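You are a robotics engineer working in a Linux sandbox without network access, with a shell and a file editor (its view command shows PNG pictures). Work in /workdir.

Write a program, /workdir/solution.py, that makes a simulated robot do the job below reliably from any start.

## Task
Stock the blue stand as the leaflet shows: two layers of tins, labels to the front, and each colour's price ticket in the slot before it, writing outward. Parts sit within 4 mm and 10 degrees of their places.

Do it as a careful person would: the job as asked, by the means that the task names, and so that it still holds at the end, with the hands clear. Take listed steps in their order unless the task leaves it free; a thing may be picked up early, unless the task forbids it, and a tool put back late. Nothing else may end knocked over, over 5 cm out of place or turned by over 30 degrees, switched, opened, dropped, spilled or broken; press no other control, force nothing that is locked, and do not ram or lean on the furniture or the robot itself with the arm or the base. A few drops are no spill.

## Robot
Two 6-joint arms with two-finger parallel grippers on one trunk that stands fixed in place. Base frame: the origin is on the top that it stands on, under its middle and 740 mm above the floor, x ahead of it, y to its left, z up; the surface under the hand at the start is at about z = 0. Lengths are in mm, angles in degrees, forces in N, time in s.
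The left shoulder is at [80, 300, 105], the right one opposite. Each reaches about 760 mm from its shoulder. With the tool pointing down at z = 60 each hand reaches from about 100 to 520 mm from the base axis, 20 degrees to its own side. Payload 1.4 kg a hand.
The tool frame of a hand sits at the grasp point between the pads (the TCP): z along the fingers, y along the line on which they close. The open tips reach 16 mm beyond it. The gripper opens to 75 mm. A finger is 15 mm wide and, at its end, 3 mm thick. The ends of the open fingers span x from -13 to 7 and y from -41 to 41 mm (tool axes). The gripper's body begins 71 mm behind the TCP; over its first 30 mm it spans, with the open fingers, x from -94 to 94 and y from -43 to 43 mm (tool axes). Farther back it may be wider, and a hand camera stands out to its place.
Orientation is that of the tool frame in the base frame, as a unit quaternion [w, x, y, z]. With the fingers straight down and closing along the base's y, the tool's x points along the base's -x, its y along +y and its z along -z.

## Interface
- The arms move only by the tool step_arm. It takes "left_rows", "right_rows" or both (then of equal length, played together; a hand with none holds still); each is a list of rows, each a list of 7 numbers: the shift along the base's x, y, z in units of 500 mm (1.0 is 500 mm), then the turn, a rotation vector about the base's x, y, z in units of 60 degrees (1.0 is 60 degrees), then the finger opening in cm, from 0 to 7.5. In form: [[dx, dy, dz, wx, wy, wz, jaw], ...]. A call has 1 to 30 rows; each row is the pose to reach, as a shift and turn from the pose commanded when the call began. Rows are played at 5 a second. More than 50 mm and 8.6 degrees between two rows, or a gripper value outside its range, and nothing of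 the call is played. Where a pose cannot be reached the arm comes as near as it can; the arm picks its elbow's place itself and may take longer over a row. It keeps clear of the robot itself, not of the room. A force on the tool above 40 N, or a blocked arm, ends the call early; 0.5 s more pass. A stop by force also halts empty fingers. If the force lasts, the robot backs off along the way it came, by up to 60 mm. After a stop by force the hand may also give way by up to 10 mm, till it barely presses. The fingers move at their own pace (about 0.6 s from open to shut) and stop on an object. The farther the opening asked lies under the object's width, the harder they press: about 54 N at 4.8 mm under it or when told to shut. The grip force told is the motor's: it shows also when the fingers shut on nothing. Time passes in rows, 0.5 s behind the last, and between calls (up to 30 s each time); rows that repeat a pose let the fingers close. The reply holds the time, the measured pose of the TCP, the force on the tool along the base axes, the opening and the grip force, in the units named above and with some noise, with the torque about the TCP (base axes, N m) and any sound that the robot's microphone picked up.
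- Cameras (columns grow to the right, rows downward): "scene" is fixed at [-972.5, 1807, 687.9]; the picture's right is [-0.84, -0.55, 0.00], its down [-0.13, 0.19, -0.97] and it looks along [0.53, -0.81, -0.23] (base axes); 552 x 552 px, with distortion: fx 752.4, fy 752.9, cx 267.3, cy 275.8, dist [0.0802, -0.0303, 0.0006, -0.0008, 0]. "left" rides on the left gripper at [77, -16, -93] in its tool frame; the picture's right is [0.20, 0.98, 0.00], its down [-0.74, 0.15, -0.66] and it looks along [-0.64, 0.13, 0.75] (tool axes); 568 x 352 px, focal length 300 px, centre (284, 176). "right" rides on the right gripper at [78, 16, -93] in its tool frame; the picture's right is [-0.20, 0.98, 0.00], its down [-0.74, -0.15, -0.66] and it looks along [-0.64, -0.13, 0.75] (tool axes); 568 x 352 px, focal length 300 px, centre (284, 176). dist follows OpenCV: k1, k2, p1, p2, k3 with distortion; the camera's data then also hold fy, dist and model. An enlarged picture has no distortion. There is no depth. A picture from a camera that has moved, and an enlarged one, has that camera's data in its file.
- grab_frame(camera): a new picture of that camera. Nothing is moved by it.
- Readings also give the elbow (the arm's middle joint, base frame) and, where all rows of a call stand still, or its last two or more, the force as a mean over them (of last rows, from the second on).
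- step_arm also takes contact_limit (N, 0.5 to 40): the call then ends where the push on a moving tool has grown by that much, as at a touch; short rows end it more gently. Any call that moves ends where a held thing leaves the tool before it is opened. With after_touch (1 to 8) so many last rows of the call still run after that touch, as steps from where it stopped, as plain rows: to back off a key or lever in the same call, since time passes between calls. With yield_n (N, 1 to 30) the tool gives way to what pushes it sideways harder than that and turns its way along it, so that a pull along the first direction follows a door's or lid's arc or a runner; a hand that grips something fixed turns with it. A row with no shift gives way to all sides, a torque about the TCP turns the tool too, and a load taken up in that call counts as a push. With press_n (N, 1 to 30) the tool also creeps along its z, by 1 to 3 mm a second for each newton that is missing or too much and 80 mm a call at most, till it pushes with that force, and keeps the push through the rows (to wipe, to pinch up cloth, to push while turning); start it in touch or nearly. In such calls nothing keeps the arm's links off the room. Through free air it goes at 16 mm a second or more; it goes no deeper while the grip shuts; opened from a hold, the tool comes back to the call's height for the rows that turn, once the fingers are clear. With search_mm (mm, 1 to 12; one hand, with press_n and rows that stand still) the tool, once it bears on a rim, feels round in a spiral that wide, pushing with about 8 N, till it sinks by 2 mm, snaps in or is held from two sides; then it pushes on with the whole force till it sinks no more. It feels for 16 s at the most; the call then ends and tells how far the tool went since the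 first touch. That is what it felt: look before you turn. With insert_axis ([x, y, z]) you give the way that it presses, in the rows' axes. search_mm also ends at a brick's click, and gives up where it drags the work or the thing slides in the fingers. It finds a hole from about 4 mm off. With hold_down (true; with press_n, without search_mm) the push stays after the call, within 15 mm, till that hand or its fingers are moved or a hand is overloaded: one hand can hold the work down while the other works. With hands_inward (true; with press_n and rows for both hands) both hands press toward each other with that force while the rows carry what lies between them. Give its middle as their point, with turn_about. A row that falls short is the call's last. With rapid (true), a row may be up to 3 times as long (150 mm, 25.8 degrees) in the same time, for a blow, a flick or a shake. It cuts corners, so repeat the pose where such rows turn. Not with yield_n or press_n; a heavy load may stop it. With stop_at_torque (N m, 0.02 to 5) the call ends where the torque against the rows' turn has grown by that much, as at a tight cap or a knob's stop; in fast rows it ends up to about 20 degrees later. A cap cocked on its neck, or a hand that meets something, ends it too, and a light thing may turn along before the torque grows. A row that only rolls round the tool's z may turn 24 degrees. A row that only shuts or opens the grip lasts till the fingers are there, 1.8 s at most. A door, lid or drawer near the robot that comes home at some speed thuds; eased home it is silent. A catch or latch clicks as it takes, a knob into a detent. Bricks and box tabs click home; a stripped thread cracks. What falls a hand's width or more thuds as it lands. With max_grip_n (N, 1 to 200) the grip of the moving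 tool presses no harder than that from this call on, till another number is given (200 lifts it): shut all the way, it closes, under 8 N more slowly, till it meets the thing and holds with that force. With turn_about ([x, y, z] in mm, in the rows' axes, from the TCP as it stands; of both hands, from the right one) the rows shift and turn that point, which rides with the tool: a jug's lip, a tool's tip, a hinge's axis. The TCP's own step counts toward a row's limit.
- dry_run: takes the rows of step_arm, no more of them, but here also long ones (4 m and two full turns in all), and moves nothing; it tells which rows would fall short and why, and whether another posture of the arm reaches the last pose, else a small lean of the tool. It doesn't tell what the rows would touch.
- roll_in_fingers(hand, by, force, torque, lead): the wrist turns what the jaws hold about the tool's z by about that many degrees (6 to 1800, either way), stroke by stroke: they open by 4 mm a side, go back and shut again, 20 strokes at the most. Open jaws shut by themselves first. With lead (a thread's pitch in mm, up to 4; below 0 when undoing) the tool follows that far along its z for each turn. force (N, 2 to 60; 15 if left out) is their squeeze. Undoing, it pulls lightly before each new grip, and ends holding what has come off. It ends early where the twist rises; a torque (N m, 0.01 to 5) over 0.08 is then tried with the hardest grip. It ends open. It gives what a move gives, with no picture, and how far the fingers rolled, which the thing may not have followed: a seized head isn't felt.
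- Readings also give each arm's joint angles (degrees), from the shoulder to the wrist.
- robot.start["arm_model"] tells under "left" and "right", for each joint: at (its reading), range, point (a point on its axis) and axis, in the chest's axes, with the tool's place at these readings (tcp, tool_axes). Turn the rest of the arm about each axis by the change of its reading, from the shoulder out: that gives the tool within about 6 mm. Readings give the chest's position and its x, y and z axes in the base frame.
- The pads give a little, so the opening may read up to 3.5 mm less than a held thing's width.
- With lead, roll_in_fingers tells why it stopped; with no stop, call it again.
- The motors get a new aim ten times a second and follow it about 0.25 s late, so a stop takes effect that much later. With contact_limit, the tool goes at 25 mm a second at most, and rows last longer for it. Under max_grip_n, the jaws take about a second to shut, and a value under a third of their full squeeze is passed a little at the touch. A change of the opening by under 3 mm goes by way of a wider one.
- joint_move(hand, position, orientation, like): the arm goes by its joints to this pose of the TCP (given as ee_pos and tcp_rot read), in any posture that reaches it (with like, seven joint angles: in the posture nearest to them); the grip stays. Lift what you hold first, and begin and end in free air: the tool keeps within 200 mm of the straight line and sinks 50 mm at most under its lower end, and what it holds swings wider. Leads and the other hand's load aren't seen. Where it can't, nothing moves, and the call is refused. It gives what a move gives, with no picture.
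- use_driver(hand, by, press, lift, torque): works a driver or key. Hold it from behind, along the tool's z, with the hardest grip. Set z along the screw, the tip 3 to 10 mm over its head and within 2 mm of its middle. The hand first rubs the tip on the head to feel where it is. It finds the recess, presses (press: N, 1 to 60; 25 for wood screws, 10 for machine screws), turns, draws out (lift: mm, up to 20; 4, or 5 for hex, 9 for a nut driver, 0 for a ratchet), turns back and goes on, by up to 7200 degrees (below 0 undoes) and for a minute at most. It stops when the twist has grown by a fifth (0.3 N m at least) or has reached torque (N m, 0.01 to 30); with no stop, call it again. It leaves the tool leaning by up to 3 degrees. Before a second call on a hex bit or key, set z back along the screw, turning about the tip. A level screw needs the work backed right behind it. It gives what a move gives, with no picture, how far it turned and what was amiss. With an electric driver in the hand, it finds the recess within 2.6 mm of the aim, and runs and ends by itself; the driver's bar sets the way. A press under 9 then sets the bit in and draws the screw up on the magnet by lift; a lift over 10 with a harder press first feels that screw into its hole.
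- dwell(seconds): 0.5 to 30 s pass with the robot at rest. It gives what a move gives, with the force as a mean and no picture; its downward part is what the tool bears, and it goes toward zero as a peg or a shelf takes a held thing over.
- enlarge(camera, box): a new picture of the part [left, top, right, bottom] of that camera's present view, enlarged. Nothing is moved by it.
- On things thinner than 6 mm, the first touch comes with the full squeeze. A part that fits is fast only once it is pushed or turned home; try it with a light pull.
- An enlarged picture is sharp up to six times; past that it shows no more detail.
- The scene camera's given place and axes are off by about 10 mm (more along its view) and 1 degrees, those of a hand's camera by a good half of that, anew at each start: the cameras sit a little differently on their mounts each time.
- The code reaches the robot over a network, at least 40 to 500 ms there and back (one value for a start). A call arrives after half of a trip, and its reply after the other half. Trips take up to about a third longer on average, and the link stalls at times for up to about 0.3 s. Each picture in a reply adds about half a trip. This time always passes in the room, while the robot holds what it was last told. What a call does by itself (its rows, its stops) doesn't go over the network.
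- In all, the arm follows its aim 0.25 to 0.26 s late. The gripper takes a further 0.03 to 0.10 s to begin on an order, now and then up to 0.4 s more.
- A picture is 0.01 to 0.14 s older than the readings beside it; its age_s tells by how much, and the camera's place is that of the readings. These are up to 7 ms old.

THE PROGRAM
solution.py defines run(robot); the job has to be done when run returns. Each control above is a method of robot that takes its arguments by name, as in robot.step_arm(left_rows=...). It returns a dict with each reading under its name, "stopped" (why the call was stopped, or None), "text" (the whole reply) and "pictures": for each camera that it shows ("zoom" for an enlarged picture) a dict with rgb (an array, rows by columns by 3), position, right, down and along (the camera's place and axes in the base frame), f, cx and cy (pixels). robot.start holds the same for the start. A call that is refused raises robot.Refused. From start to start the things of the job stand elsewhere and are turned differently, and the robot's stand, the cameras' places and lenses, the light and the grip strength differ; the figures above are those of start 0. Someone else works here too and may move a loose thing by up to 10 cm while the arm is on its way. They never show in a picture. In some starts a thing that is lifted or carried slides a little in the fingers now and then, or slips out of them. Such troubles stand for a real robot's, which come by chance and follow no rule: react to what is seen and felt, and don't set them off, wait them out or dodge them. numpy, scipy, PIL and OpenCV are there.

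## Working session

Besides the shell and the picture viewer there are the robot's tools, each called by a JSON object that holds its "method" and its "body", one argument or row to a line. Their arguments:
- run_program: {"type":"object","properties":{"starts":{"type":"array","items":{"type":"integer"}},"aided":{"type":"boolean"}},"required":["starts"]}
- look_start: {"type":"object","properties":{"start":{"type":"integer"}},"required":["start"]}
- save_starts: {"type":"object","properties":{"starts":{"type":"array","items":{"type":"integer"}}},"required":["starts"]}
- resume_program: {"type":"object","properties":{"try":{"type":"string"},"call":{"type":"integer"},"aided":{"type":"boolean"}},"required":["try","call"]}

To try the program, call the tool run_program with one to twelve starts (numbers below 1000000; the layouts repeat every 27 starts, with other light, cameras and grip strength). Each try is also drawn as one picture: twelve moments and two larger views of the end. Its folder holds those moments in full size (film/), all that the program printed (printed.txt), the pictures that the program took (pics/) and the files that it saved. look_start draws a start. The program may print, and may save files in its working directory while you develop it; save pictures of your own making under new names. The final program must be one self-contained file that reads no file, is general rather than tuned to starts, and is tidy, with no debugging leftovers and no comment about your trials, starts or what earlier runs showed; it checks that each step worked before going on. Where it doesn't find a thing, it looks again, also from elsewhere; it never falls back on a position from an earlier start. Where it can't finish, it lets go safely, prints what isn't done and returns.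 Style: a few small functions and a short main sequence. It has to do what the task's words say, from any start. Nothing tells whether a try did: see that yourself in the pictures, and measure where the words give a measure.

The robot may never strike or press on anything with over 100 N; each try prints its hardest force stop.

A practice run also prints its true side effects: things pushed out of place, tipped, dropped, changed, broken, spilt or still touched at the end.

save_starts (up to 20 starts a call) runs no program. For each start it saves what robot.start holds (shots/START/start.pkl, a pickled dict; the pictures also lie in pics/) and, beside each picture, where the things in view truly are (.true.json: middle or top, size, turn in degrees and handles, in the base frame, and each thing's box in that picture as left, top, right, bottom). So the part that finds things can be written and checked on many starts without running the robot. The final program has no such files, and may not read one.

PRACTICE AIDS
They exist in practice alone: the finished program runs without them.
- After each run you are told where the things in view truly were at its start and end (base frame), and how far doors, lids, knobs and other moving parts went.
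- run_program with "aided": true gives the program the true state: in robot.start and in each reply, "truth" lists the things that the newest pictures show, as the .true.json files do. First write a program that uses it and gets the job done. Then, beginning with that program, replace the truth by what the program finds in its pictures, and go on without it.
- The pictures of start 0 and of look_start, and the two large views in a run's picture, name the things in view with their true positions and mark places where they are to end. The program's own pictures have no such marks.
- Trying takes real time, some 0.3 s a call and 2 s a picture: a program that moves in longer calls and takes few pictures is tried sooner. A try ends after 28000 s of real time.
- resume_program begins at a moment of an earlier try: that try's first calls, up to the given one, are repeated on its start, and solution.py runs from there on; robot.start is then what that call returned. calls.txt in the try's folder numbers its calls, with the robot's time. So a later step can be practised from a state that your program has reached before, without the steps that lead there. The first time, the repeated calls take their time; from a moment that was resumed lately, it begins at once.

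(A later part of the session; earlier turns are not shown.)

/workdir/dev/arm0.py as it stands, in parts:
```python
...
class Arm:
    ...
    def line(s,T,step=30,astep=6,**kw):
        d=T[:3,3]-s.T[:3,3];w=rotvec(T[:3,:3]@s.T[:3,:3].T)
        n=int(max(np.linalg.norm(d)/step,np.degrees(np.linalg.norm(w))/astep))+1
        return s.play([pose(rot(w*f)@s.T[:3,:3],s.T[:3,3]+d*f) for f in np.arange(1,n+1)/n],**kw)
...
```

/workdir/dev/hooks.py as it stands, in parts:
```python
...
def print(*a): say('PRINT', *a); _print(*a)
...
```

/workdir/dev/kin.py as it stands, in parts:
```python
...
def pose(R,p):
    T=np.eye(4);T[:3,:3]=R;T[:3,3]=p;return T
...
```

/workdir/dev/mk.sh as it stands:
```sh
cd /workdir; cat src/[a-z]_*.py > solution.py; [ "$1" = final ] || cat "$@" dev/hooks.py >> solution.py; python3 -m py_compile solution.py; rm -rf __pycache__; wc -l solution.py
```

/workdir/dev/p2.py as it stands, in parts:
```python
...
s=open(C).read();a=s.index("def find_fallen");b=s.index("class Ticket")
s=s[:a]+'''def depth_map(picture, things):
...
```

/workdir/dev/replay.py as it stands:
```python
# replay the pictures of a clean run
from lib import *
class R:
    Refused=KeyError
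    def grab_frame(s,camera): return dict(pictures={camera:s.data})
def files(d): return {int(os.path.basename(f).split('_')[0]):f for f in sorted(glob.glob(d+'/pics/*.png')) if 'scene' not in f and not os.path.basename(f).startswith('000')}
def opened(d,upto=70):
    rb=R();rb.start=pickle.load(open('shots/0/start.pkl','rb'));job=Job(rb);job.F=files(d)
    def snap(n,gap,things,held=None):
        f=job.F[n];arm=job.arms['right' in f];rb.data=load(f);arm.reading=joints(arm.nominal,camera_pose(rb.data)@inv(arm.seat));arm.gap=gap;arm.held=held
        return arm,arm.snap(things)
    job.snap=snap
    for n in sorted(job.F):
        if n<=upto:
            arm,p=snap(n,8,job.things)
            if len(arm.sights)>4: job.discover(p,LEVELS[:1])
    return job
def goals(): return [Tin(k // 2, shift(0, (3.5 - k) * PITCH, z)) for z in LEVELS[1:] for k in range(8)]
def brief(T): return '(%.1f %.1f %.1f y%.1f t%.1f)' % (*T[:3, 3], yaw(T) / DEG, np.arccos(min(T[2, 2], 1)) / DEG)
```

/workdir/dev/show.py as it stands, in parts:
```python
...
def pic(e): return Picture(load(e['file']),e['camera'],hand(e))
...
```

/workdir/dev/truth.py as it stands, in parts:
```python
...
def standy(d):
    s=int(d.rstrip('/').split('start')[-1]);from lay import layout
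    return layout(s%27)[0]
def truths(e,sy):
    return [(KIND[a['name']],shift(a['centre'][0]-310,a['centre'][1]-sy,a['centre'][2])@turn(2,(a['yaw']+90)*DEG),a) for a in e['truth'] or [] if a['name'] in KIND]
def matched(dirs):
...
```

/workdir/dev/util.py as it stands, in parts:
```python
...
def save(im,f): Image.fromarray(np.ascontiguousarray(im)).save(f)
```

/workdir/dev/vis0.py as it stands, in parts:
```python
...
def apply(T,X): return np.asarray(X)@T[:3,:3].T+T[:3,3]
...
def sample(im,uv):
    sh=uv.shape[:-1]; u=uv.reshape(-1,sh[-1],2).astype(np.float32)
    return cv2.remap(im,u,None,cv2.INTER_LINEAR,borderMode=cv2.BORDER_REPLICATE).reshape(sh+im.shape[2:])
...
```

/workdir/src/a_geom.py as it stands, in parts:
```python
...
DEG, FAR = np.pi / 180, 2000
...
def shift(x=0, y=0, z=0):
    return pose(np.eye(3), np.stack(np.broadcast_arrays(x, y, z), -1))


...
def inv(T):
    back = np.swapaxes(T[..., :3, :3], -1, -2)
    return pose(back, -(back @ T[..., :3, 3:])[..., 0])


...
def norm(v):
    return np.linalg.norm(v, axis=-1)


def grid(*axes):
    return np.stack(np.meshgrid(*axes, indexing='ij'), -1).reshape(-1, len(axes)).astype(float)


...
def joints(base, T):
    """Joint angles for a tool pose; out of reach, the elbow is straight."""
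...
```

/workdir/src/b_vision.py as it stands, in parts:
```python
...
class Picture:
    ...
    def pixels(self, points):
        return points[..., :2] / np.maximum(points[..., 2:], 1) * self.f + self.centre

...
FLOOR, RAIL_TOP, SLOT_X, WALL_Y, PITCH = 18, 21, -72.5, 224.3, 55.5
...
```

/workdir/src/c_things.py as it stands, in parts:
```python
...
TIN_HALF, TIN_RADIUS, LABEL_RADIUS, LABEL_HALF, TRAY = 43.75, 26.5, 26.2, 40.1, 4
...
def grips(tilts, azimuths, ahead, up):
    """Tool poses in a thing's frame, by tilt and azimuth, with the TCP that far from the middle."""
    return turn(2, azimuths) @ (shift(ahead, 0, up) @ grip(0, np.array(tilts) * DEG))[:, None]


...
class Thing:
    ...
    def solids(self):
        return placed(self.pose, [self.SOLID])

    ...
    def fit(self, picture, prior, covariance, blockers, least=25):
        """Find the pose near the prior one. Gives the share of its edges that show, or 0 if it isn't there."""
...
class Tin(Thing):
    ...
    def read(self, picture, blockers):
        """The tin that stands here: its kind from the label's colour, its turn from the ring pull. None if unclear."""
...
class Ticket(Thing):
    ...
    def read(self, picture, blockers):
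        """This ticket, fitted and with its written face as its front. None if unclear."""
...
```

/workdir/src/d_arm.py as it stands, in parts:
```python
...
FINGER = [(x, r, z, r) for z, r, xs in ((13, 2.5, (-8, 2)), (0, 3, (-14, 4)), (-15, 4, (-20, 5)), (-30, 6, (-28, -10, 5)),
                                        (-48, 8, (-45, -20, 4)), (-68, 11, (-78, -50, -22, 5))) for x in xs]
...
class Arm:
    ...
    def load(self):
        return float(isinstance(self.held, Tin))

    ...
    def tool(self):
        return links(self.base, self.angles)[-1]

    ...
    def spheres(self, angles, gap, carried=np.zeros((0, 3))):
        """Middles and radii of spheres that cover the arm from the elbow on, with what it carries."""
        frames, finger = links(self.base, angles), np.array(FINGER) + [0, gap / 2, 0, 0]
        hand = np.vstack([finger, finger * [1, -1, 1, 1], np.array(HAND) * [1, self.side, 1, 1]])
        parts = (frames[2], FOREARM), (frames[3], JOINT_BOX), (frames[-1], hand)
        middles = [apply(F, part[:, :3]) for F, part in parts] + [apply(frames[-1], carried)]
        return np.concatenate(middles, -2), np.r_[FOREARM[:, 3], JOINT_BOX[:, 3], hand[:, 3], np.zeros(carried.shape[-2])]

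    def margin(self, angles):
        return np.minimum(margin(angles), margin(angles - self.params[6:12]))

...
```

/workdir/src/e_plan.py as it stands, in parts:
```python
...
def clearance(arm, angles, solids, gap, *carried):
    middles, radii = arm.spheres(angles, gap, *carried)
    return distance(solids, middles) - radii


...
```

View /workdir/dev/a.png

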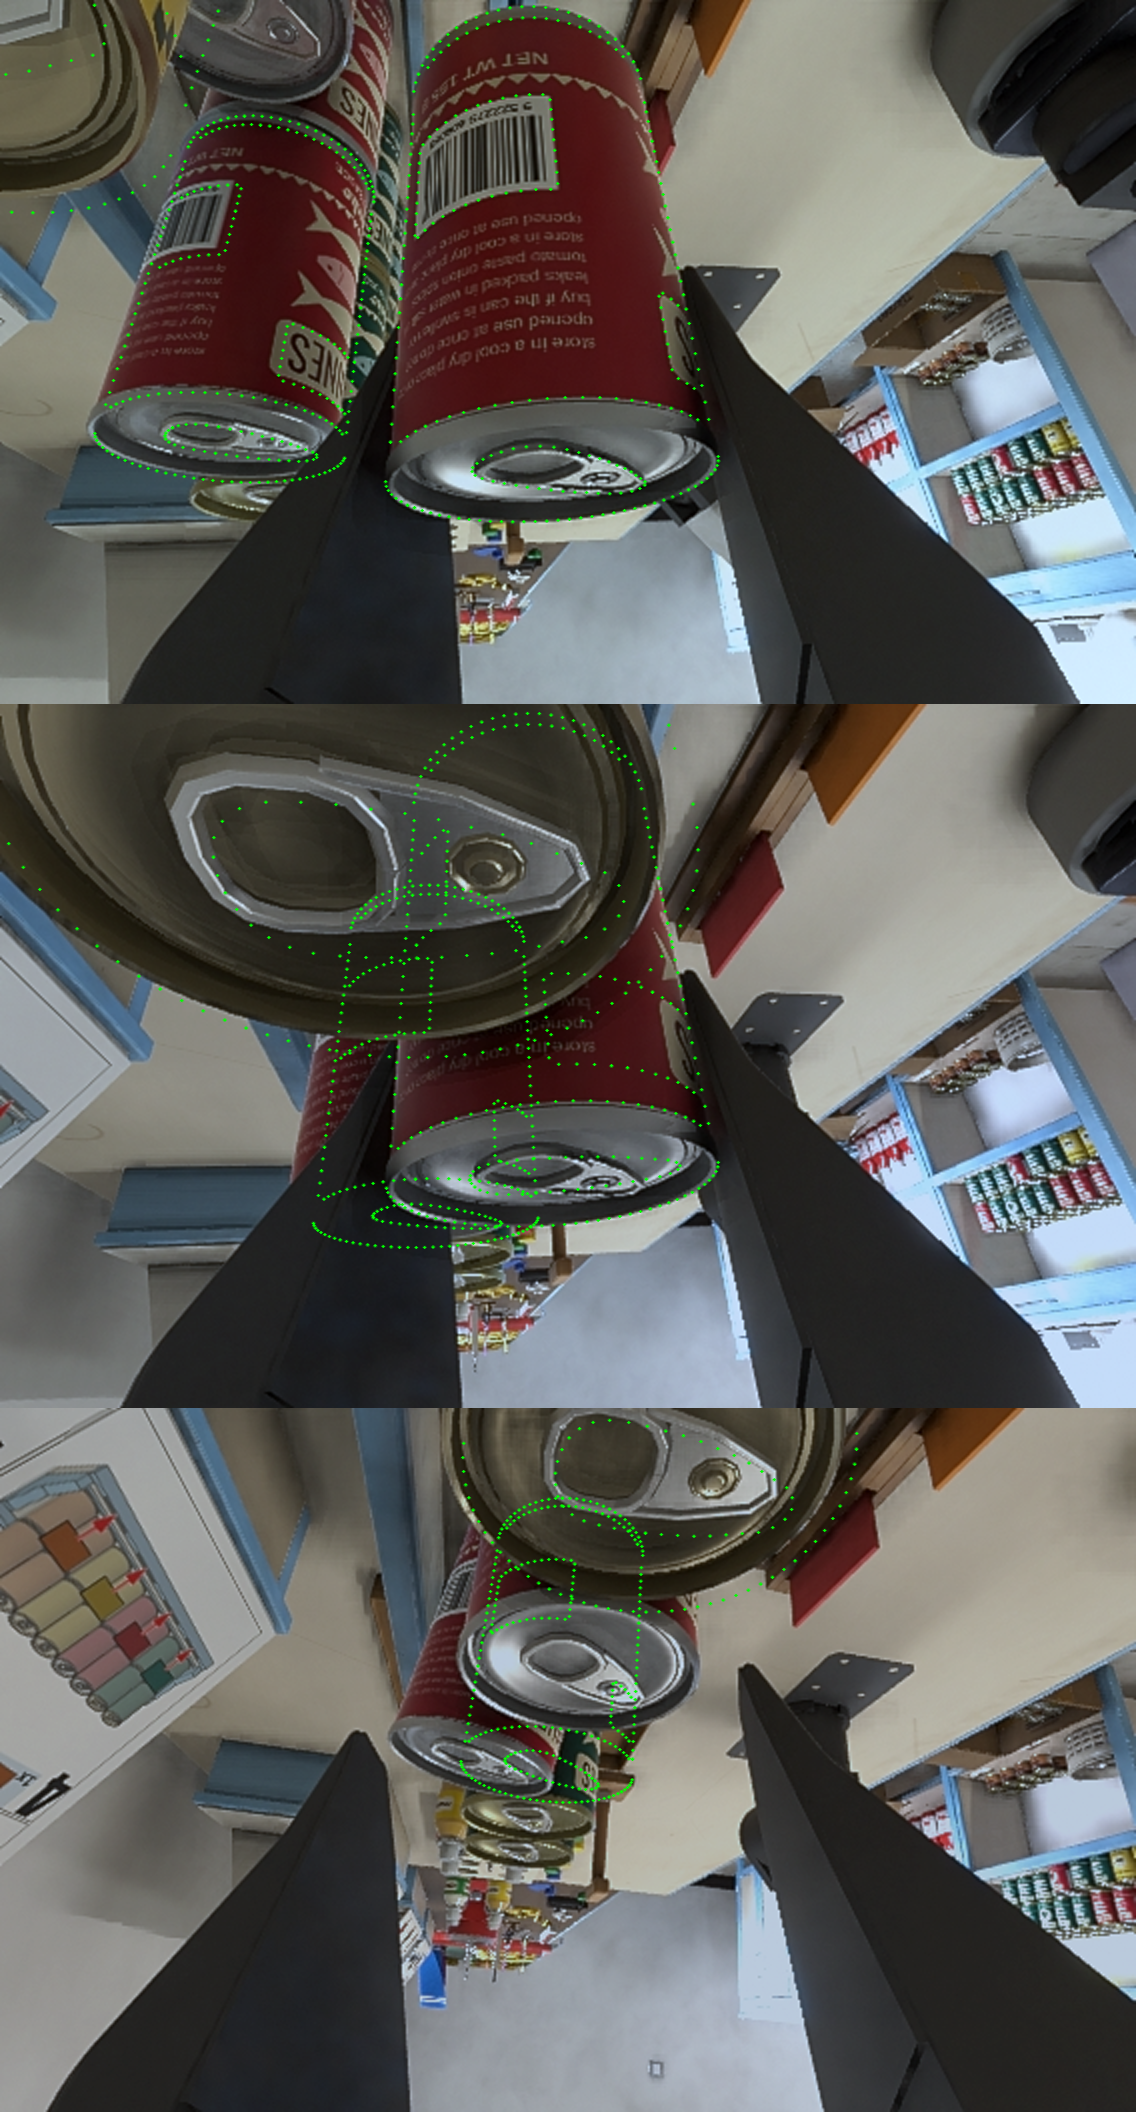

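```bash
cd /workdir; cat dev/truth.py; cat dev/h1.py; ls -d runs/*/log.pkl | wc -l; du -sh runs
```

```text
from show import *
def standy(d):
    s=int(d.rstrip('/').split('start')[-1]);from lay import layout
    return layout(s%27)[0]
def truths(e,sy):
    return [(KIND[a['name']],shift(a['centre'][0]-310,a['centre'][1]-sy,a['centre'][2])@turn(2,(a['yaw']+90)*DEG),a) for a in e['truth'] or [] if a['name'] in KIND]
def matched(dirs):
    out=[]
    for d in dirs:
        L,S=opened(d);sy=standy(d)
        for f in L:
            if f['e']=='fit' and f['shape']=='Tin':
                e=S[f['n']];c=[T for k,T,a in truths(e,sy) if k==f['kind'] and norm((T-f['pose'])[:3,3])<15]
                if c:
                    T=c[0].copy()
                    if not f['held']: T[2,3]=LEVELS[abs(LEVELS-T[2,3]).argmin()]
                    out.append((d,e,f,T))
    return out
def stats(R):
    np.set_printoptions(precision=1)
    for name,sel in (('tray near',lambda e,f,T:not f['held'] and T[2,3]<50 and norm((e['camera']-T)[:3,3])<220),('tray far',lambda e,f,T:not f['held'] and T[2,3]<50 and norm((e['camera']-T)[:3,3])>=220),('l1',lambda e,f,T:not f['held'] and 50<T[2,3]<70),('l2',lambda e,f,T:not f['held'] and T[2,3]>100),('held low',lambda e,f,T:f['held'] and T[2,3]<100),('held high',lambda e,f,T:f['held'] and T[2,3]>100)):
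      for arm in ('left','right'):
        A=[(e,f,T) for d,e,f,T in R if sel(e,f,T) and e['arm']==arm];ok=[a for a in A if a[1]['ok']]
        if len(ok)<3: continue
        E=np.array([np.r_[(f['pose']-T)[:3,3],((yaw(f['pose'])-yaw(T))/DEG+180)%360-180,((f['pose']-T)[:3,3]@(T-e['camera'])[:3,3])/norm((T-e['camera'])[:3,3])] for e,f,T in ok])
        print('%-10s %-5s %3d/%3d'%(name,arm,len(ok),len(A)),'mean',E.mean(0),'sd',E.std(0),'max',abs(E).max(0),'q %.2f'%np.mean([f['q'][1] for e,f,T in ok]))
    for k in range(4): print(k,np.round([g([((yaw(f['pose'])-yaw(T))/DEG+180)%360-180 for d,e,f,T in R if f['ok'] and f['kind']==k and f['held']==h] or [0]) for h in (0,1) for g in (np.mean,np.std)],1),end='; ')
    print()
if __name__=='__main__': stats(matched(sys.argv[1:]))
from truth import *
np.set_printoptions(precision=1,suppress=True,linewidth=200)
for d in sys.argv[1:]:
    L=pickle.load(open(d+'/log.pkl','rb'));S={e['n']:e for e in L if e['e']=='snap'};sy=standy(d);print(d)
    for f in L:
        if f['e']=='fit' and f['shape']=='Ticket' and f['held'] and f['pose'][2,3]<62 and abs(f['pose'][0,3]+72)<12:
            e=S[f['n']];c=[a for a in e['truth'] or [] if 'ticket' in a['name']]
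            c=[a for a in c if norm(np.subtract(a['centre'],(310,sy,0))-f['pose'][:3,3])<20]
            if c: a=c[0];print(f['n'],e['arm'][0],f['kind'],'est-true',f['pose'][:3,3]-np.subtract(a['centre'],(310,sy,0)),'yaw %.1f'%((yaw(f['pose'])/DEG-a['yaw']-90+180)%360-180),f['q'],'tilt %.0f'%(np.arcsin(-e['hold'][2,0])/DEG),'hold',e['hold'][:3,3],'roll %.1f'%(f['pose'][2,1]/DEG),'sight' if e['sight'] else 'NOSIGHT',{k:v for k,v in a.items() if k not in('name','centre','box','yaw')} if 0 else '')
83
2.4G	runs
```

```bash
cd /workdir; export OMP_NUM_THREADS=1 PYTHONPATH=$PYTHONPATH:dev; cat > dev/t11.py <<'E'
from truth import *
np.set_printoptions(precision=1,suppress=True,linewidth=200)
R=matched(sys.argv[1:])
for name,sel in (('l2 x-72',lambda T:T[2,3]>140 and -80<T[0,3]<-60 and abs(T[1,3])<220),('l2 x-22',lambda T:140<T[2,3]<170 and -30<T[0,3]<-12),('l1 x-22',lambda T:60<T[2,3]<85 and -30<T[0,3]<-12 and abs(T[1,3])<220)):
    A=[(d,e,f,T) for d,e,f,T in R if f['held'] and f['ok'] and sel(T)]
    E=np.array([(f['pose']-T)[:3,3] for d,e,f,T in A]);s=np.array([e['sight'] is not None for d,e,f,T in A])
    print(name,len(A),'sight',s.mean().round(2),'mean',E.mean(0),'sd',E.std(0),'p95',np.percentile(abs(E),95,0),'max',abs(E).max(0))
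    for arm in ('left','right'):
        m=np.array([e['arm']==arm for d,e,f,T in A]);print('   ',arm,E[m].mean(0),E[m].std(0))
    if name=='l2 x-22':
        for i in np.argsort(-abs(E[:,1]))[:10]: print('     ',A[i][0],A[i][2]['n'],A[i][1]['arm'],A[i][3][:3,3],E[i],s[i],A[i][2]['q'])
E
timeout 500 python3 dev/t11.py runs/024_* runs/021_* runs/020_*
```

```text
l2 x-72 360 sight 0.79 mean [-0.3 -0.1 -0.4] sd [0.6 0.5 0.4] p95 [1.1 1.1 1. ] max [2.3 2.  1.4]
    left [-0.3 -0.  -0.4] [0.6 0.5 0.4]
    right [-0.3 -0.2 -0.4] [0.5 0.5 0.4]
l2 x-22 790 sight 0.9 mean [-0.1 -0.  -0.2] sd [0.5 0.6 0.5] p95 [1.1 1.1 1. ] max [2.4 3.7 4.4]
    left [-0.1  0.2 -0.2] [0.6 0.6 0.5]
    right [-0.2 -0.2 -0.2] [0.5 0.5 0.5]
      runs/024_start293 560 left [-23.  83. 159.] [ 2.4 -3.7 -4.4] True (141, 0.63)
      runs/024_start293 560 left [-23.  83. 159.] [ 2.3 -3.6 -4.3] True (138, 0.62)
      runs/024_start286 319 right [-25.  82. 163.] [ 0.1 -1.8  0.2] True (190, 0.85)
      runs/021_start238 344 right [-23. -27. 160.] [ 1.2 -1.6 -0.6] True (161, 0.83)
      runs/021_start216 444 right [-24.  28. 160.] [ 0.9 -1.6 -0.7] False (199, 0.85)
      runs/024_start288 255 left [-23. 127. 165.] [-0.1  1.5 -0.1] True (222, 0.88)
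      runs/020_start204 268 left [-23. 127. 164.] [-0.   1.4  0.3] True (217, 0.9)
      runs/024_start274 494 right [-23.  29. 160.] [ 0.8 -1.4 -1.2] False (106, 0.73)
      runs/024_start284 389 left [-23. -74. 158.] [-0.3  1.4 -0. ] True (179, 0.86)
      runs/021_start244 251 left [-21. 126. 163.] [0.1 1.4 0.2] True (215, 0.88)
l1 x-22 346 sight 1.0 mean [ 0.1  0.  -0.2] sd [0.6 0.5 0.7] p95 [1.1 0.9 0.9] max [4.  3.1 5.5]
    left [-0.1  0.1 -0. ] [0.5 0.4 0.4]
    right [ 0.2 -0.  -0.3] [0.7 0.6 0.8]
```

```bash
cd /workdir; export OMP_NUM_THREADS=1 PYTHONPATH=$PYTHONPATH:dev; cat > dev/t12.py <<'E'
# errors of motion at the gate and after the slide, and what happened to the neighbours
from truth import *
np.set_printoptions(precision=1,suppress=True,linewidth=200)
out=[]
for d in sys.argv[1:]:
    L=pickle.load(open(d+'/log.pkl','rb'));sy=standy(d)
    for i,e in enumerate(L):
        if e['e']=='snap' and e['held'] is not None:
            F=[f for f in L[i+1:i+6] if f['e']=='fit' and f['n']==e['n'] and f['held'] and f['shape']=='Tin']
            if not F: continue
            P=F[0]['pose']
            if not(-30<P[0,3]<-12 and 150<P[2,3]<170): continue
            plays=[]
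            for g in L[i+1:]:
                if g['e']=='snap': nxt=g;break
                if g['e']=='play': plays.append(g)
            hold=inv(P)@e['tool'];gy=(np.round(P[1,3]/PITCH-.5)+.5)*PITCH
            nb=[T for c,k,T in e['things'] if c=='Tin' and T[2,3]>140 and 40<abs(T[1,3]-gy)<70 and abs(T[0,3])<10]
            if len(plays)<3: continue
            p1=(plays[0]['tool']@inv(hold))[:3,3]
            b={round(T[1,3]/PITCH-.5):T for k,T,a in truths(e,sy) if T[2,3]>140 and abs(T[0,3])<12};a={round(T[1,3]/PITCH-.5):T for k,T,_ in truths(nxt,sy) if T[2,3]>140}
            mv=max([norm((a[k]-b[k])[:2,3]) for k in b if k in a] or [0])
            out.append((len(nb),P[1,3]-gy,p1[1]-gy,p1[0],mv,len(plays),d,e['n']))
for n in (0,1,2):
    A=np.array([o[1:6] for o in out if o[0]==n]);print(n,len(A),'gate y sd %.1f max %.1f'%(A[:,0].std(),abs(A[:,0]).max()),'end y',A[:,1].mean().round(1),A[:,1].std().round(1),abs(A[:,1]).max().round(1),'end x',A[:,2].mean().round(1),A[:,2].std().round(1),'moved',np.sort(A[:,3])[-8:],'plays',A[:,4].mean())
for o in out:
    if o[4]>1.1: print(o)
print(np.array([o[1:4] for o in out if o[0]==2]).T)
E
timeout 500 python3 dev/t12.py runs/024_* runs/021_* runs/020_*
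```

```text
0 138 gate y sd 3.3 max 23.5 end y 0.3 29.5 307.4 end x -1.4 5.0 moved [0. 0. 0. 0. 0. 0. 0. 0.] plays 5.63768115942029
1 172 gate y sd 9.8 max 12.4 end y -0.0 0.7 2.2 end x -0.2 1.0 moved [0. 0. 0. 0. 0. 0. 1. 1.] plays 5.534883720930233
2 36 gate y sd 0.8 max 2.4 end y -0.0 0.9 2.1 end x -0.2 0.7 moved [0. 0. 0. 0. 0. 0. 0. 1.] plays 5.166666666666667
[[-0.6 -0.7 -0.4 -0.2 -0.1 -0.5  1.4  0.1  0.5  1.  -0.7 -1.   0.2  0.   0.5  0.2 -0.7  0.2 -0.7 -1.   2.4 -0.5  0.3 -1.1  0.1 -0.6  0.8  0.2 -2.3  0.6 -0.9 -0.3 -0.6 -1.   0.4  0.1]
 [ 0.2  0.3  1.5 -0.8 -0.3 -0.  -0.5 -0.7 -0.1 -0.2  1.8 -1.4  0.1  1.4 -0.2  0.4 -0.9  0.2  1.3  1.3 -2.1 -0.2 -0.1  0.5 -1.  -1.3 -0.8  0.6 -0.3 -0.   0.2  0.6 -1.2  0.1 -0.5  0.6]
 [-1.2  0.2  0.5  0.7 -1.1 -1.1  0.9 -0.1 -0.5 -0.1  1.2 -1.   0.8  0.2 -0.6 -0.2 -0.5 -0.2 -0.8 -1.4 -0.6  0.5 -0.3 -0.5  0.4  1.1 -1.1 -1.4 -0.1 -0.2 -0.6 -0.4 -0.6 -0.1 -1.1  0.1]]
```

```bash
cd /workdir; export OMP_NUM_THREADS=1 PYTHONPATH=$PYTHONPATH:dev; cat > dev/t13.py <<'E'
from truth import *
np.set_printoptions(precision=1,suppress=True,linewidth=200)
out=[]
for d in sys.argv[1:]:
    L=pickle.load(open(d+'/log.pkl','rb'));P={e['n']:e for e in L if e['e']=='play'}
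    for i,e in enumerate(L):
        if e['e']=='settle':
            k=i-1
            while L[k]['e']=='play' and L[k-1]['e']=='play' and len(L[k]['aims'])<6 and L[k]['n']-1==L[k-1]['n']: k-=1
            p=L[k];out.append((norm(e['before']),e['before'],e['after'],e['held'],d[-12:],p['n'],e['n'],p['arm'],p['tool'][:3,3],p['reading']/DEG,(p['reading']-p['aims'][-1])/DEG))
for h in (0,1):
    A=[o for o in out if o[3]==h];print(h,len(A),np.percentile([o[0] for o in A],[50,90,99,100]))
    for o in sorted(A,key=lambda o:-o[0])[:12]: print('  ',*o[1:3],*o[4:])
E
timeout 500 python3 dev/t13.py runs/024_* runs/021_*; cat > dev/t10.py <<'E'
from replay import *
job=opened('runs/025_start307',75)
for n in (571,573,577,582):
    arm,p=job.snap(n,53,goals());print(n,arm.reading/DEG,arm.angles/DEG,margin(arm.reading),arm.margin(arm.angles))
E
timeout 500 python3 dev/t10.py
```

```text
0 694 [ 1.6  2.9 21.6 25.6]
   [-1.   0.6 25.5] [-1.   0.6 25.5] 021_start238 515 515 right [-134.4 -286.6   95. ] [-16.6 -29.2 118.   85.9   1.   -9.8] [-0.3 -0.6 -5.8  6.3 -0.2 -0.4]
   [-1.4  1.  22.4] [-1.4  1.  22.4] 021_start238 555 555 right [-134.3 -286.1   91.9] [-12.8 -30.  119.1  85.4   1.3 -16.2] [ 0.2 -1.  -4.9  5.6  0.1  0.3]
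   [-0.4  1.6 22.4] [-0.4  1.6 22.4] 021_start244 746 746 right [-166.2 -195.4   73.9] [ 37.3 -39.4 127.   86.8  -6.2 -44.3] [ 0.6 -0.5 -5.2  5.   0.1  0.9]
   [-1.6  0.4 22.3] [-1.6  0.4 22.3] 021_start238 543 543 right [-134.5 -286.7   91.8] [-13.3 -30.2 119.2  85.4   1.  -17.3] [-0.5 -1.1 -4.9  5.6 -0.3 -0.5]
   [ 1.4  0.2 22.1] [ 1.4  0.2 22.1] 021_start238 559 559 right [-131.8 -287.    91.6] [-13.5 -29.9 119.   84.8   1.1 -16.6] [-0.1 -0.9 -5.   5.  -0.2 -0.1]
   [-0.2 -0.5 22. ] [-0.2 -0.5 22. ] 021_start238 571 571 right [-133.4 -287.5   91.5] [-13.7 -29.9 119.   85.1   1.2 -16.7] [-0.4 -0.8 -5.   5.2 -0.  -0.3]
   [-0.5  0.5 21.6] [-0.5  0.5 21.6] 021_start238 551 551 right [-133.5 -286.5   91.1] [-13.3 -29.9 119.   84.9   1.  -16.6] [-0.2 -1.  -4.8  5.2 -0.1 -0.2]
   [-0.1  0.6 21.6] [-0.1  0.6 21.6] 021_start238 535 535 right [-133.3 -286.5   91.1] [-13.3 -30.1 119.3  85.    1.  -16.6] [-0.2 -1.  -4.8  5.1 -0.2 -0.2]
   [-1.2 -0.  21.6] [-1.2 -0.  21.6] 021_start238 527 527 right [-134.1 -287.    91.1] [-13.5 -30.  119.1  85.2   1.  -16.8] [-0.6 -0.9 -4.8  5.3 -0.2 -0.4]
   [ 0.5 -0.4 21.5] [ 0.5 -0.4 21.5] 021_start238 519 519 right [-132.7 -287.7   91. ] [-13.8 -29.9 119.2  84.8   1.1 -16.8] [-0.4 -0.8 -4.9  5.  -0.2 -0.6]
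   [ 1.7 -0.5 21.3] [ 1.7 -0.5 21.3] 021_start238 539 539 right [-131.5 -287.8   90.8] [-12.8 -29.5 119.1  84.6   1.6 -16.2] [ 0.3 -0.4 -5.   4.8  0.4  0.1]
   [ 0.1 -0.  21.3] [ 0.1 -0.  21.3] 021_start238 563 563 right [-132.9 -287.2   90.8] [-13.3 -29.9 119.3  84.8   1.3 -16.3] [-0.2 -0.9 -4.8  5.  -0.  -0.1]
1 675 [1.5 2.7 4.  5.3]
   [2.9 2.  3.9] [2.5 0.8 1.6] 024_start286 200 203 right [-18.8 -71.1  97.1] [ 13.7  -6.2 102.5  79.1 -20.6 -65. ] [ 0.2 -0.3 -0.4  0.1  0.2  0.3]
   [-0.3 -1.7  4.8] [-1.4 -0.3  1.2] 024_start272 469 471 left [-20.9  80.8 184.9] [-64.8  18.4  57.9  73.3 -23.8 -40. ] [-0.2  0.4 -0.5  1.5  0.  -0.5]
   [ 0.1 -1.1 -4.5] [-1.7 -0.3  1.3] 021_start216 615 616 right [-76.7 163.4  72.6] [ 69.1  33.2  58.4  71.1  -2.5 -16.1] [ 0.1  0.1  0.3 -0.1  0.5  0.2]
   [-1.   3.2 -3.2] [-0.7  0.9 -1.1] 021_start229 219 220 left [-22.5 -16.   89.2] [-61.1  37.3  47.3  74.8  13.1  23.9] [0.2 1.3 0.1 1.5 0.1 0.1]
   [-1.5  0.6 -4. ] [ 0.2 -0.4 -0.1] 024_start280 127 128 left [ -23.8 -128.6   90. ] [-62.8  36.   54.   54.7  10.6  12.6] [-0.   1.2  0.5  1.2  0.   0.1]
   [-0.6 -1.1 -4.1] [-0.3  1.4 -0.8] 021_start235 169 170 left [ -21.9 -131.    87.9] [-62.6  37.7  51.8  57.3   5.9   6.3] [-0.1  1.8 -0.5  1.7 -0.1  0.2]
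   [-0.2 -1.2  3.8] [ 0.5  0.3 -0.8] 024_start293 128 129 left [-22.9  82.4  94.2] [-56.   22.9  68.7  80.  -18.  -61.9] [ 0.   0.5 -0.4  0.8  0.3  0.2]
   [-2.1  0.4 -3.3] [ 1.5 -0.1  1.3] 024_start293 384 385 right [ -25.2 -193.7  176.6] [  0.9 -18.6  93.3  83.5  -0.6   3.4] [ 0.4 -0.2  1.4  0.4  0.5  0.2]
   [-1.4 -2.3  2.9] [-0.1  1.6 -0.9] 024_start293 261 262 left [-23.  -21.3  92.6] [-60.8  40.4  42.3  78.3   6.5  20.7] [-0.2  0.6  0.   0.4 -0.2 -0.3]
   [-0.8  0.9 -3.6] [-0.4  0.2  0.4] 024_start272 341 342 right [ -22.9 -193.9  175.4] [-12.2 -17.1  92.9  83.1  -4.6 -12. ] [ 0.1 -0.2  1.5 -0.  -0.1  0. ]
   [-2.6 -0.4  2.7] [ 0.6 -1.8 -0.4] 021_start238 160 161 right [-24.1 184.5  96.4] [ 64.6  41.4  37.2  75.6  -4.8 -14. ] [ 0.1 -0.   0.3  0.9 -0.  -0. ]
   [-0.   3.5  1.4] [ 0.2  0.7 -0.8] 024_start293 280 281 right [-22.7  87.   91.4] [57.4 10.6 86.1 65.  21.7 56.9] [ 0.4  0.5 -0.5  0.8  0.2  0.4]
571 [-20.28 -48.04 111.1   98.18 -20.11 -94.  ] [ -20.28  -47.9   110.9    97.6   -20.01 -100.05] 3.515849362277985 3.4585331817700378
573 [ 53.7    9.46  62.68  97.49 -17.67 -49.45] [ 53.7   10.06  62.48  96.87 -17.58 -55.5 ] 4.21425192618837 4.180626120601584
577 [ 47.24  16.16  58.43  97.26 -18.84 -55.96] [ 47.24  16.82  58.23  96.64 -18.74 -62.01] 4.437324872368983 4.410315425280405
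582 [ 42.24  11.25  56.44  95.19 -19.2  -60.99] [ 42.24  11.88  56.22  94.63 -19.09 -67.01] 6.512246224427931 6.468744839527382
```

```bash
cd /workdir; cat > solution.py <<'E'
def run(robot):
    s = robot.start
    print({k: v for k, v in s.items() if k.startswith('right') or k in ('t', 'stopped')})
    t = robot.grab_frame(camera='right')['truth']
    t = t['things'] if isinstance(t, dict) else t
    print([(a['name'][:5], a['centre'], a['yaw']) for a in t if a['centre'][2] > 140])
E
```

```text
(no output)
```

{"method": "resume_program", "body": {
  "try": "025_start307",
  "call": 521,
  "aided": true
}}

```text
start 307: the program ran to its end; ended at 1022 s after 1 calls; force stops 0; side effects: row red is still touched; row red is still touched; picture: runs/026_start307/film.png
truly, at the start (base frame, mm): sardine tin middle [180.0, -411.0, 48.0], turned -129.0 degrees; sardine tin middle [232.0, 397.0, 48.0], turned -64.0 degrees; sardine tin middle [322.0, -506.0, 48.0], turned -116.0 degrees; sardine tin middle [380.0, 320.0, 48.0], turned -27.0 degrees; price ticket middle [155.0, -112.0, 29.0], turned -94.0 degrees; chili sardine tin middle [259.0, -375.0, 48.0], turned -117.0 degrees; chili sardine tin middle [188.0, -329.0, 48.0], turned -122.0 degrees; chili sardine tin middle [252.0, -458.0, 48.0], turned -25.0 degrees; chili sardine tin middle [237.0, 232.0, 48.0], turned -41.0 degrees; price ticket middle [170.0, 86.0, 29.0], turned -94.0 degrees; corned beef tin middle [386.0, 236.0, 48.0], turned -147.0 degrees; corned beef tin middle [174.0, -493.0, 48.0], turned -115.0 degrees; corned beef tin middle [308.0, 275.0, 48.0], turned -96.0 degrees; corned beef tin middle [381.0, 402.0, 48.0], turned -82.0 degrees; price ticket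 middle [147.0, -211.0, 29.0], turned -94.0 degrees; meat loaf tin middle [335.0, -338.0, 48.0], turned -61.0 degrees
truly, at the end (base frame, mm): sardine tin middle [312.0, 144.0, 62.0], turned -90.0 degrees; sardine tin middle [308.0, 146.0, 149.0], turned -90.0 degrees; sardine tin middle [310.0, 90.0, 62.0], turned -89.0 degrees; sardine tin middle [310.0, 90.0, 149.0], turned -89.0 degrees; price ticket middle [155.0, -112.0, 29.0], turned -94.0 degrees; chili sardine tin middle [310.0, -21.0, 62.0], turned -90.0 degrees; chili sardine tin middle [286.0, -22.0, 161.0], turned -90.0 degrees; chili sardine tin middle [310.0, 33.0, 62.0], turned -90.0 degrees; chili sardine tin middle [314.0, 34.0, 149.0], turned -87.0 degrees; price ticket middle [170.0, 86.0, 29.0], turned -94.0 degrees; corned beef tin middle [312.0, -78.0, 149.0], turned -89.0 degrees; corned beef tin middle [312.0, -133.0, 149.0], turned -90.0 degrees; corned beef tin middle [310.0, -132.0, 62.0], turned -90.0 degrees; meat loaf tin middle [310.0, -245.0, 149.0], turned -90.0 degrees; meat loaf tin middle [310.0, -245.0, 62.0], turned -89.0 degrees; meat loaf tin middle [310.0, -188.0, 62.0], turned -90.0 degrees
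{'stopped': None, 't': 1022.0, 'right_ee_pos': [281.3, -31.9, 183.4], 'right_tcp_rot': [-0.079, 0.778, -0.603, -0.157], 'right_ft_force': [-0.5, -0.4, -0.2], 'right_wrist_torque': [-0.01, 0.02, -0.01], 'right_finger_gap': 52.8, 'right_gripper_force': 51.7, 'right_joint angles': [47.4, 16.9, 0.0, 70.8, 84.6, 71.3, -55.8], 'right_elbow': [126.6, -228.6, 356.2], "right joints allow a turn about the tool's z of": [180.0, -60.0]}
[('sardi', [308.0, 146.0, 149.0], -90.0), ('sardi', [310.0, 90.0, 149.0], -89.0), ('chili', [286.0, -22.0, 161.0], -90.0), ('chili', [314.0, 34.0, 149.0], -87.0), ('corne', [312.0, -78.0, 149.0], -89.0), ('corne', [312.0, -133.0, 149.0], -90.0), ('meat ', [310.0, -245.0, 149.0], -90.0)]
```

```bash
cd /workdir; export OMP_NUM_THREADS=1 PYTHONPATH=$PYTHONPATH:dev; sh dev/mk.sh final; cat > dev/t10.py <<'E'
from replay import *
job=opened('runs/025_start307',75);G=goals()
for n in (567,571,573): arm,p=job.snap(n,53,[g for i,g in enumerate(G) if i!=11],Tin(1,np.eye(4)) if n>570 else None)
t=arm.held;t.pose=shift(-69.8,27.6,175.5);t.fit(p,t.pose,t.HELD,p.hand);hold=inv(t.pose)@arm.tool;print(brief(hold))
arm.read({'right_ee_pos': [281.3, -31.9, 183.4], 'right_tcp_rot': [-0.079, 0.778, -0.603, -0.157],'right_finger_gap':52.8})
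print('tool',brief(arm.tool),'tin',brief(arm.tool@inv(hold)))
for T in (shift(1.7,83.3,149.25),shift(4,84,149.25)):
    m,r=arm.spheres(arm.angles,52.8);c=norm(m[:,:2]-T[:2,3])-26.5-r;c=np.where(m[:,2]-r<193,c,99);i=np.argsort(c)[:3];print(c[i],apply(inv(arm.tool),m[i]),m[i],r[i])
for az in (80,90,100,110,120):
  for tilt in (10,20,28):
    h=grips([tilt],np.array([az])*DEG,0,TIN_HALF-22)[0,0];S=G[10].solids()+G[12].solids()
    xs=np.arange(0,-50,-4.);T=shift(xs,0,np.interp(-xs,[0,22,48],[5,9,14]))@G[11].pose@h
    print(az,tilt,clearance(arm,joints(arm.base,T),S,53).min(-1))
E
timeout 500 python3 dev/t10.py
```

```text
1499 solution.py
(-1.8 1.9 19.9 y-69.8 t160.1)
tool (-23.6 28.8 179.6 y-70.0 t160.3) tin (-21.9 26.7 159.7 y-0.1 t0.4)
[ 2.48  4.46 13.21] [[-14.  -29.4   0. ]
 [ -8.  -28.9  13. ]
 [  2.  -28.9  13. ]] [[ -0.58  51.4  183.81]
 [ -0.84  49.94 169.56]
 [  2.38  41.09 166.19]] [3.  2.5 2.5]
[ 3.42  5.4  13.94] [[-14.  -29.4   0. ]
 [ -8.  -28.9  13. ]
 [  2.  -28.9  13. ]] [[ -0.58  51.4  183.81]
 [ -0.84  49.94 169.56]
 [  2.38  41.09 166.19]] [3.  2.5 2.5]
80 10 [11.41 12.13 11.71 10.68  9.64  9.31 10.06 10.83 11.6  12.37 13.14 13.91 14.68]
80 20 [13.07 10.24  7.41  5.87  6.39  7.12  7.87  8.63  9.4  10.17 10.94 11.71 12.48]
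80 28 [10.17  7.34  4.51  3.32  4.05  4.78  5.53  6.29  7.06  7.83  8.6   9.37 10.14]
90 10 [13.85 12.13 12.51 11.33 10.29  9.25  8.22  7.18  6.93  7.96  9.   10.03 11.07]
90 20 [18.31 15.49 13.43 11.9  10.87  9.83  8.8   8.63  9.4  10.17 10.94 11.71 12.48]
90 28 [15.5  13.75 10.92  8.48  7.45  6.41  5.53  6.29  7.06  7.83  8.6   9.37 10.14]
100 10 [11.41  9.35  6.61  5.57  4.54  3.5   2.47  2.4   3.17  3.98  5.02  6.05  7.84]
100 20 [13.07 12.15 10.02  8.99  7.95  6.92  5.88  5.09  6.05  7.09  8.13  9.16 10.2 ]
100 28 [10.17 13.   11.89 10.85  9.82  8.78  7.75  7.6   8.64  9.1  10.14 11.17 12.21]
110 10 [6.08 3.25 1.29 0.26 0.15 0.88 1.63 2.4  3.17 3.94 4.71 5.48 7.76]
110 20 [6.86 6.36 4.71 3.67 2.84 3.19 2.56 3.6  4.63 5.67 6.7  8.17 9.21]
110 28 [ 3.65  6.48  6.83  5.8   4.76  3.73  3.21  4.25  5.28  6.32  7.35  8.83 10.63]
120 10 [ 0.07 -2.03 -1.3  -0.57 -1.05 -1.39 -0.35  0.68  1.72  3.07  4.71  5.91  8.74]
120 20 [ 3.38  0.92  1.39  0.6  -0.44 -0.94  0.1   1.13  2.17  3.24  6.07  8.17  9.63]
120 28 [ 1.14  1.87  2.25  1.22  0.18 -0.38  0.66  1.69  2.73  3.76  6.27  9.1  10.63]
```

```bash
cd /workdir; export OMP_NUM_THREADS=1 PYTHONPATH=$PYTHONPATH:dev; cat > dev/t10.py <<'E'
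from replay import *
job=opened('runs/025_start307',75);G=goals();ims=[]
for n in (564,582):
    arm,p=job.snap(n,75,G);print(arm.params[12:15],arm.params[15:18]/DEG)
    # the picture warped onto each finger's inner plane: x to the right, z downward, 6 px a mm
    for s in (1,-1):
        P=grid(np.arange(-70,20,1/6),[s*37.5],np.arange(-60,25,1/6)).reshape(540,510,3).transpose(1,0,2)
        im=np.ascontiguousarray((255*(sample(p.rgb,p.pixels(apply(inv(arm.mount),P)))/255).clip(0,1)**.55).astype(np.uint8))
        for x,r,z,_ in FINGER: cv2.circle(im,(int((x+70)*6),int((z+60)*6)),int(6*r),(255,0,0),1,cv2.LINE_AA)
        cv2.drawMarker(im,(420,360),(0,255,0));ims.append(im)
save(np.vstack([np.hstack(ims[:2]),np.hstack(ims[2:])]),'dev/a.png')
E
timeout 500 python3 dev/t10.py
```

```text
[-0.76  4.97  6.31] [-0.    0.27  0.35]
[ 3.35 -5.37 11.41] [-0.84  0.06 -0.35]
```

View /workdir/dev/a.png

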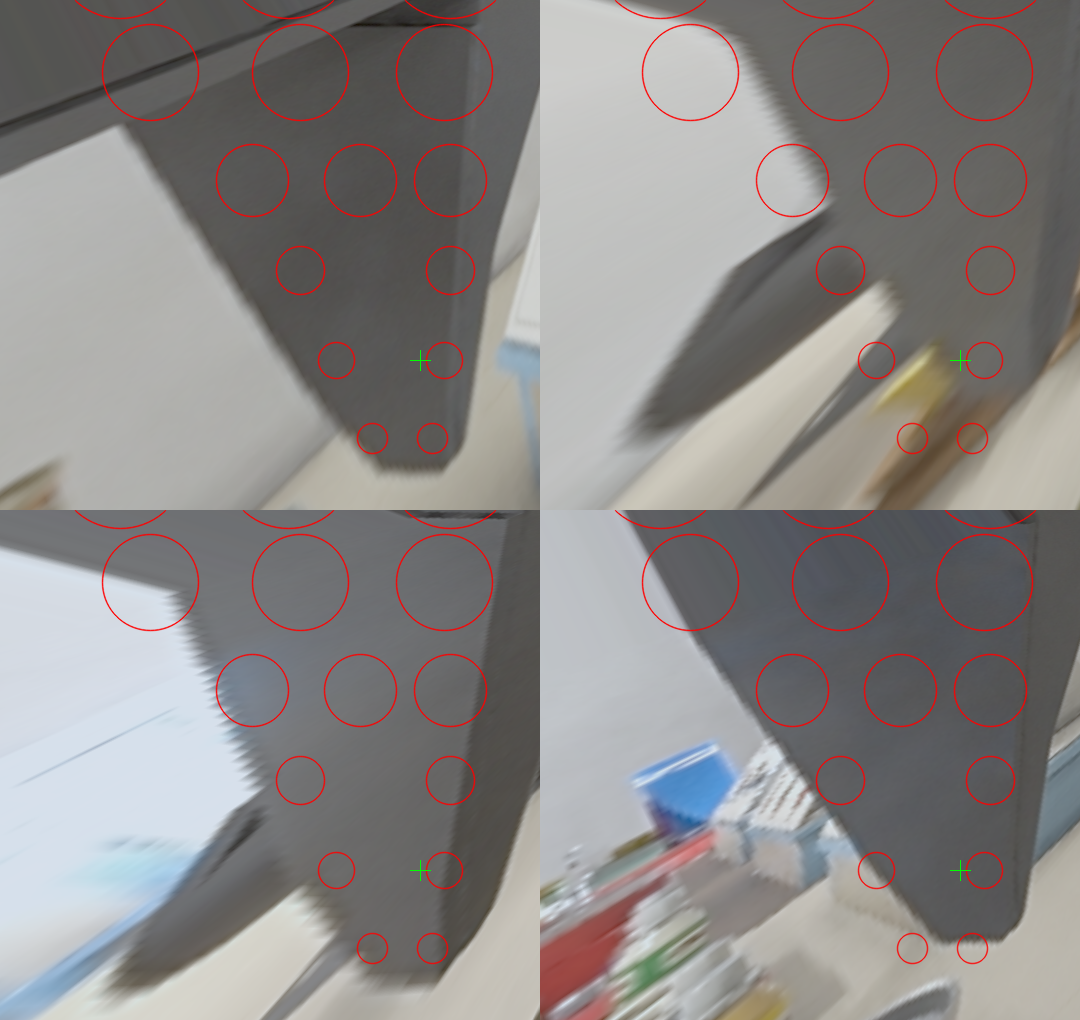

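```bash
cd /workdir; export OMP_NUM_THREADS=1 PYTHONPATH=$PYTHONPATH:dev; cat > dev/t14.py <<'E'
from show import *
rows=[]
for arm,s in (('left',1),('right',-1)):
  row=[]
  for gap in (75,15):
    acc=[]
    for d in sorted(glob.glob('runs/024_*'))+sorted(glob.glob('runs/021_*')):
        L,S=opened(d);last=[e for e in S.values() if e['arm']==arm][-1];E=[e for e in S.values() if e['arm']==arm and abs(e['gap']-gap)<(1 if gap==75 else 8) and e['held'] is None]
        if len(E)<8: continue
        ims=[pic(e).rgb.mean(-1) for e in E[:30]];p=pic(E[0]);im=np.percentile(ims,80,axis=0).astype(np.float32)
        P=grid(np.arange(-90,30,1/6),[s*np.median([e['gap'] for e in E])/2*(1 if gap==75 else 1)],np.arange(-70,25,1/6)).reshape(720,570,3).transpose(1,0,2)
        acc.append(sample(im,p.pixels(apply(inv(last['mount']),P))))
    im=np.ascontiguousarray(np.repeat((255*(np.mean(acc,0)/200).clip(0,1)**.7).astype(np.uint8)[...,None],3,2))
    for x in range(-90,30,10): cv2.line(im,((x+90)*6,0),((x+90)*6,570),(0,120,0) if x else (0,255,0))
    for z in range(-70,25,10): cv2.line(im,(0,(z+70)*6),(720,(z+70)*6),(0,120,0) if z else (0,255,0))
    for x,r,z,_ in FINGER: cv2.circle(im,(int((x+90)*6),int((z+70)*6)),int(6*r),(255,0,0),1,cv2.LINE_AA)
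    row.append(im)
  rows.append(np.hstack(row))
save(np.vstack(rows),'dev/a.png')
E
timeout 560 python3 dev/t14.py
```

```text
(no output)
```

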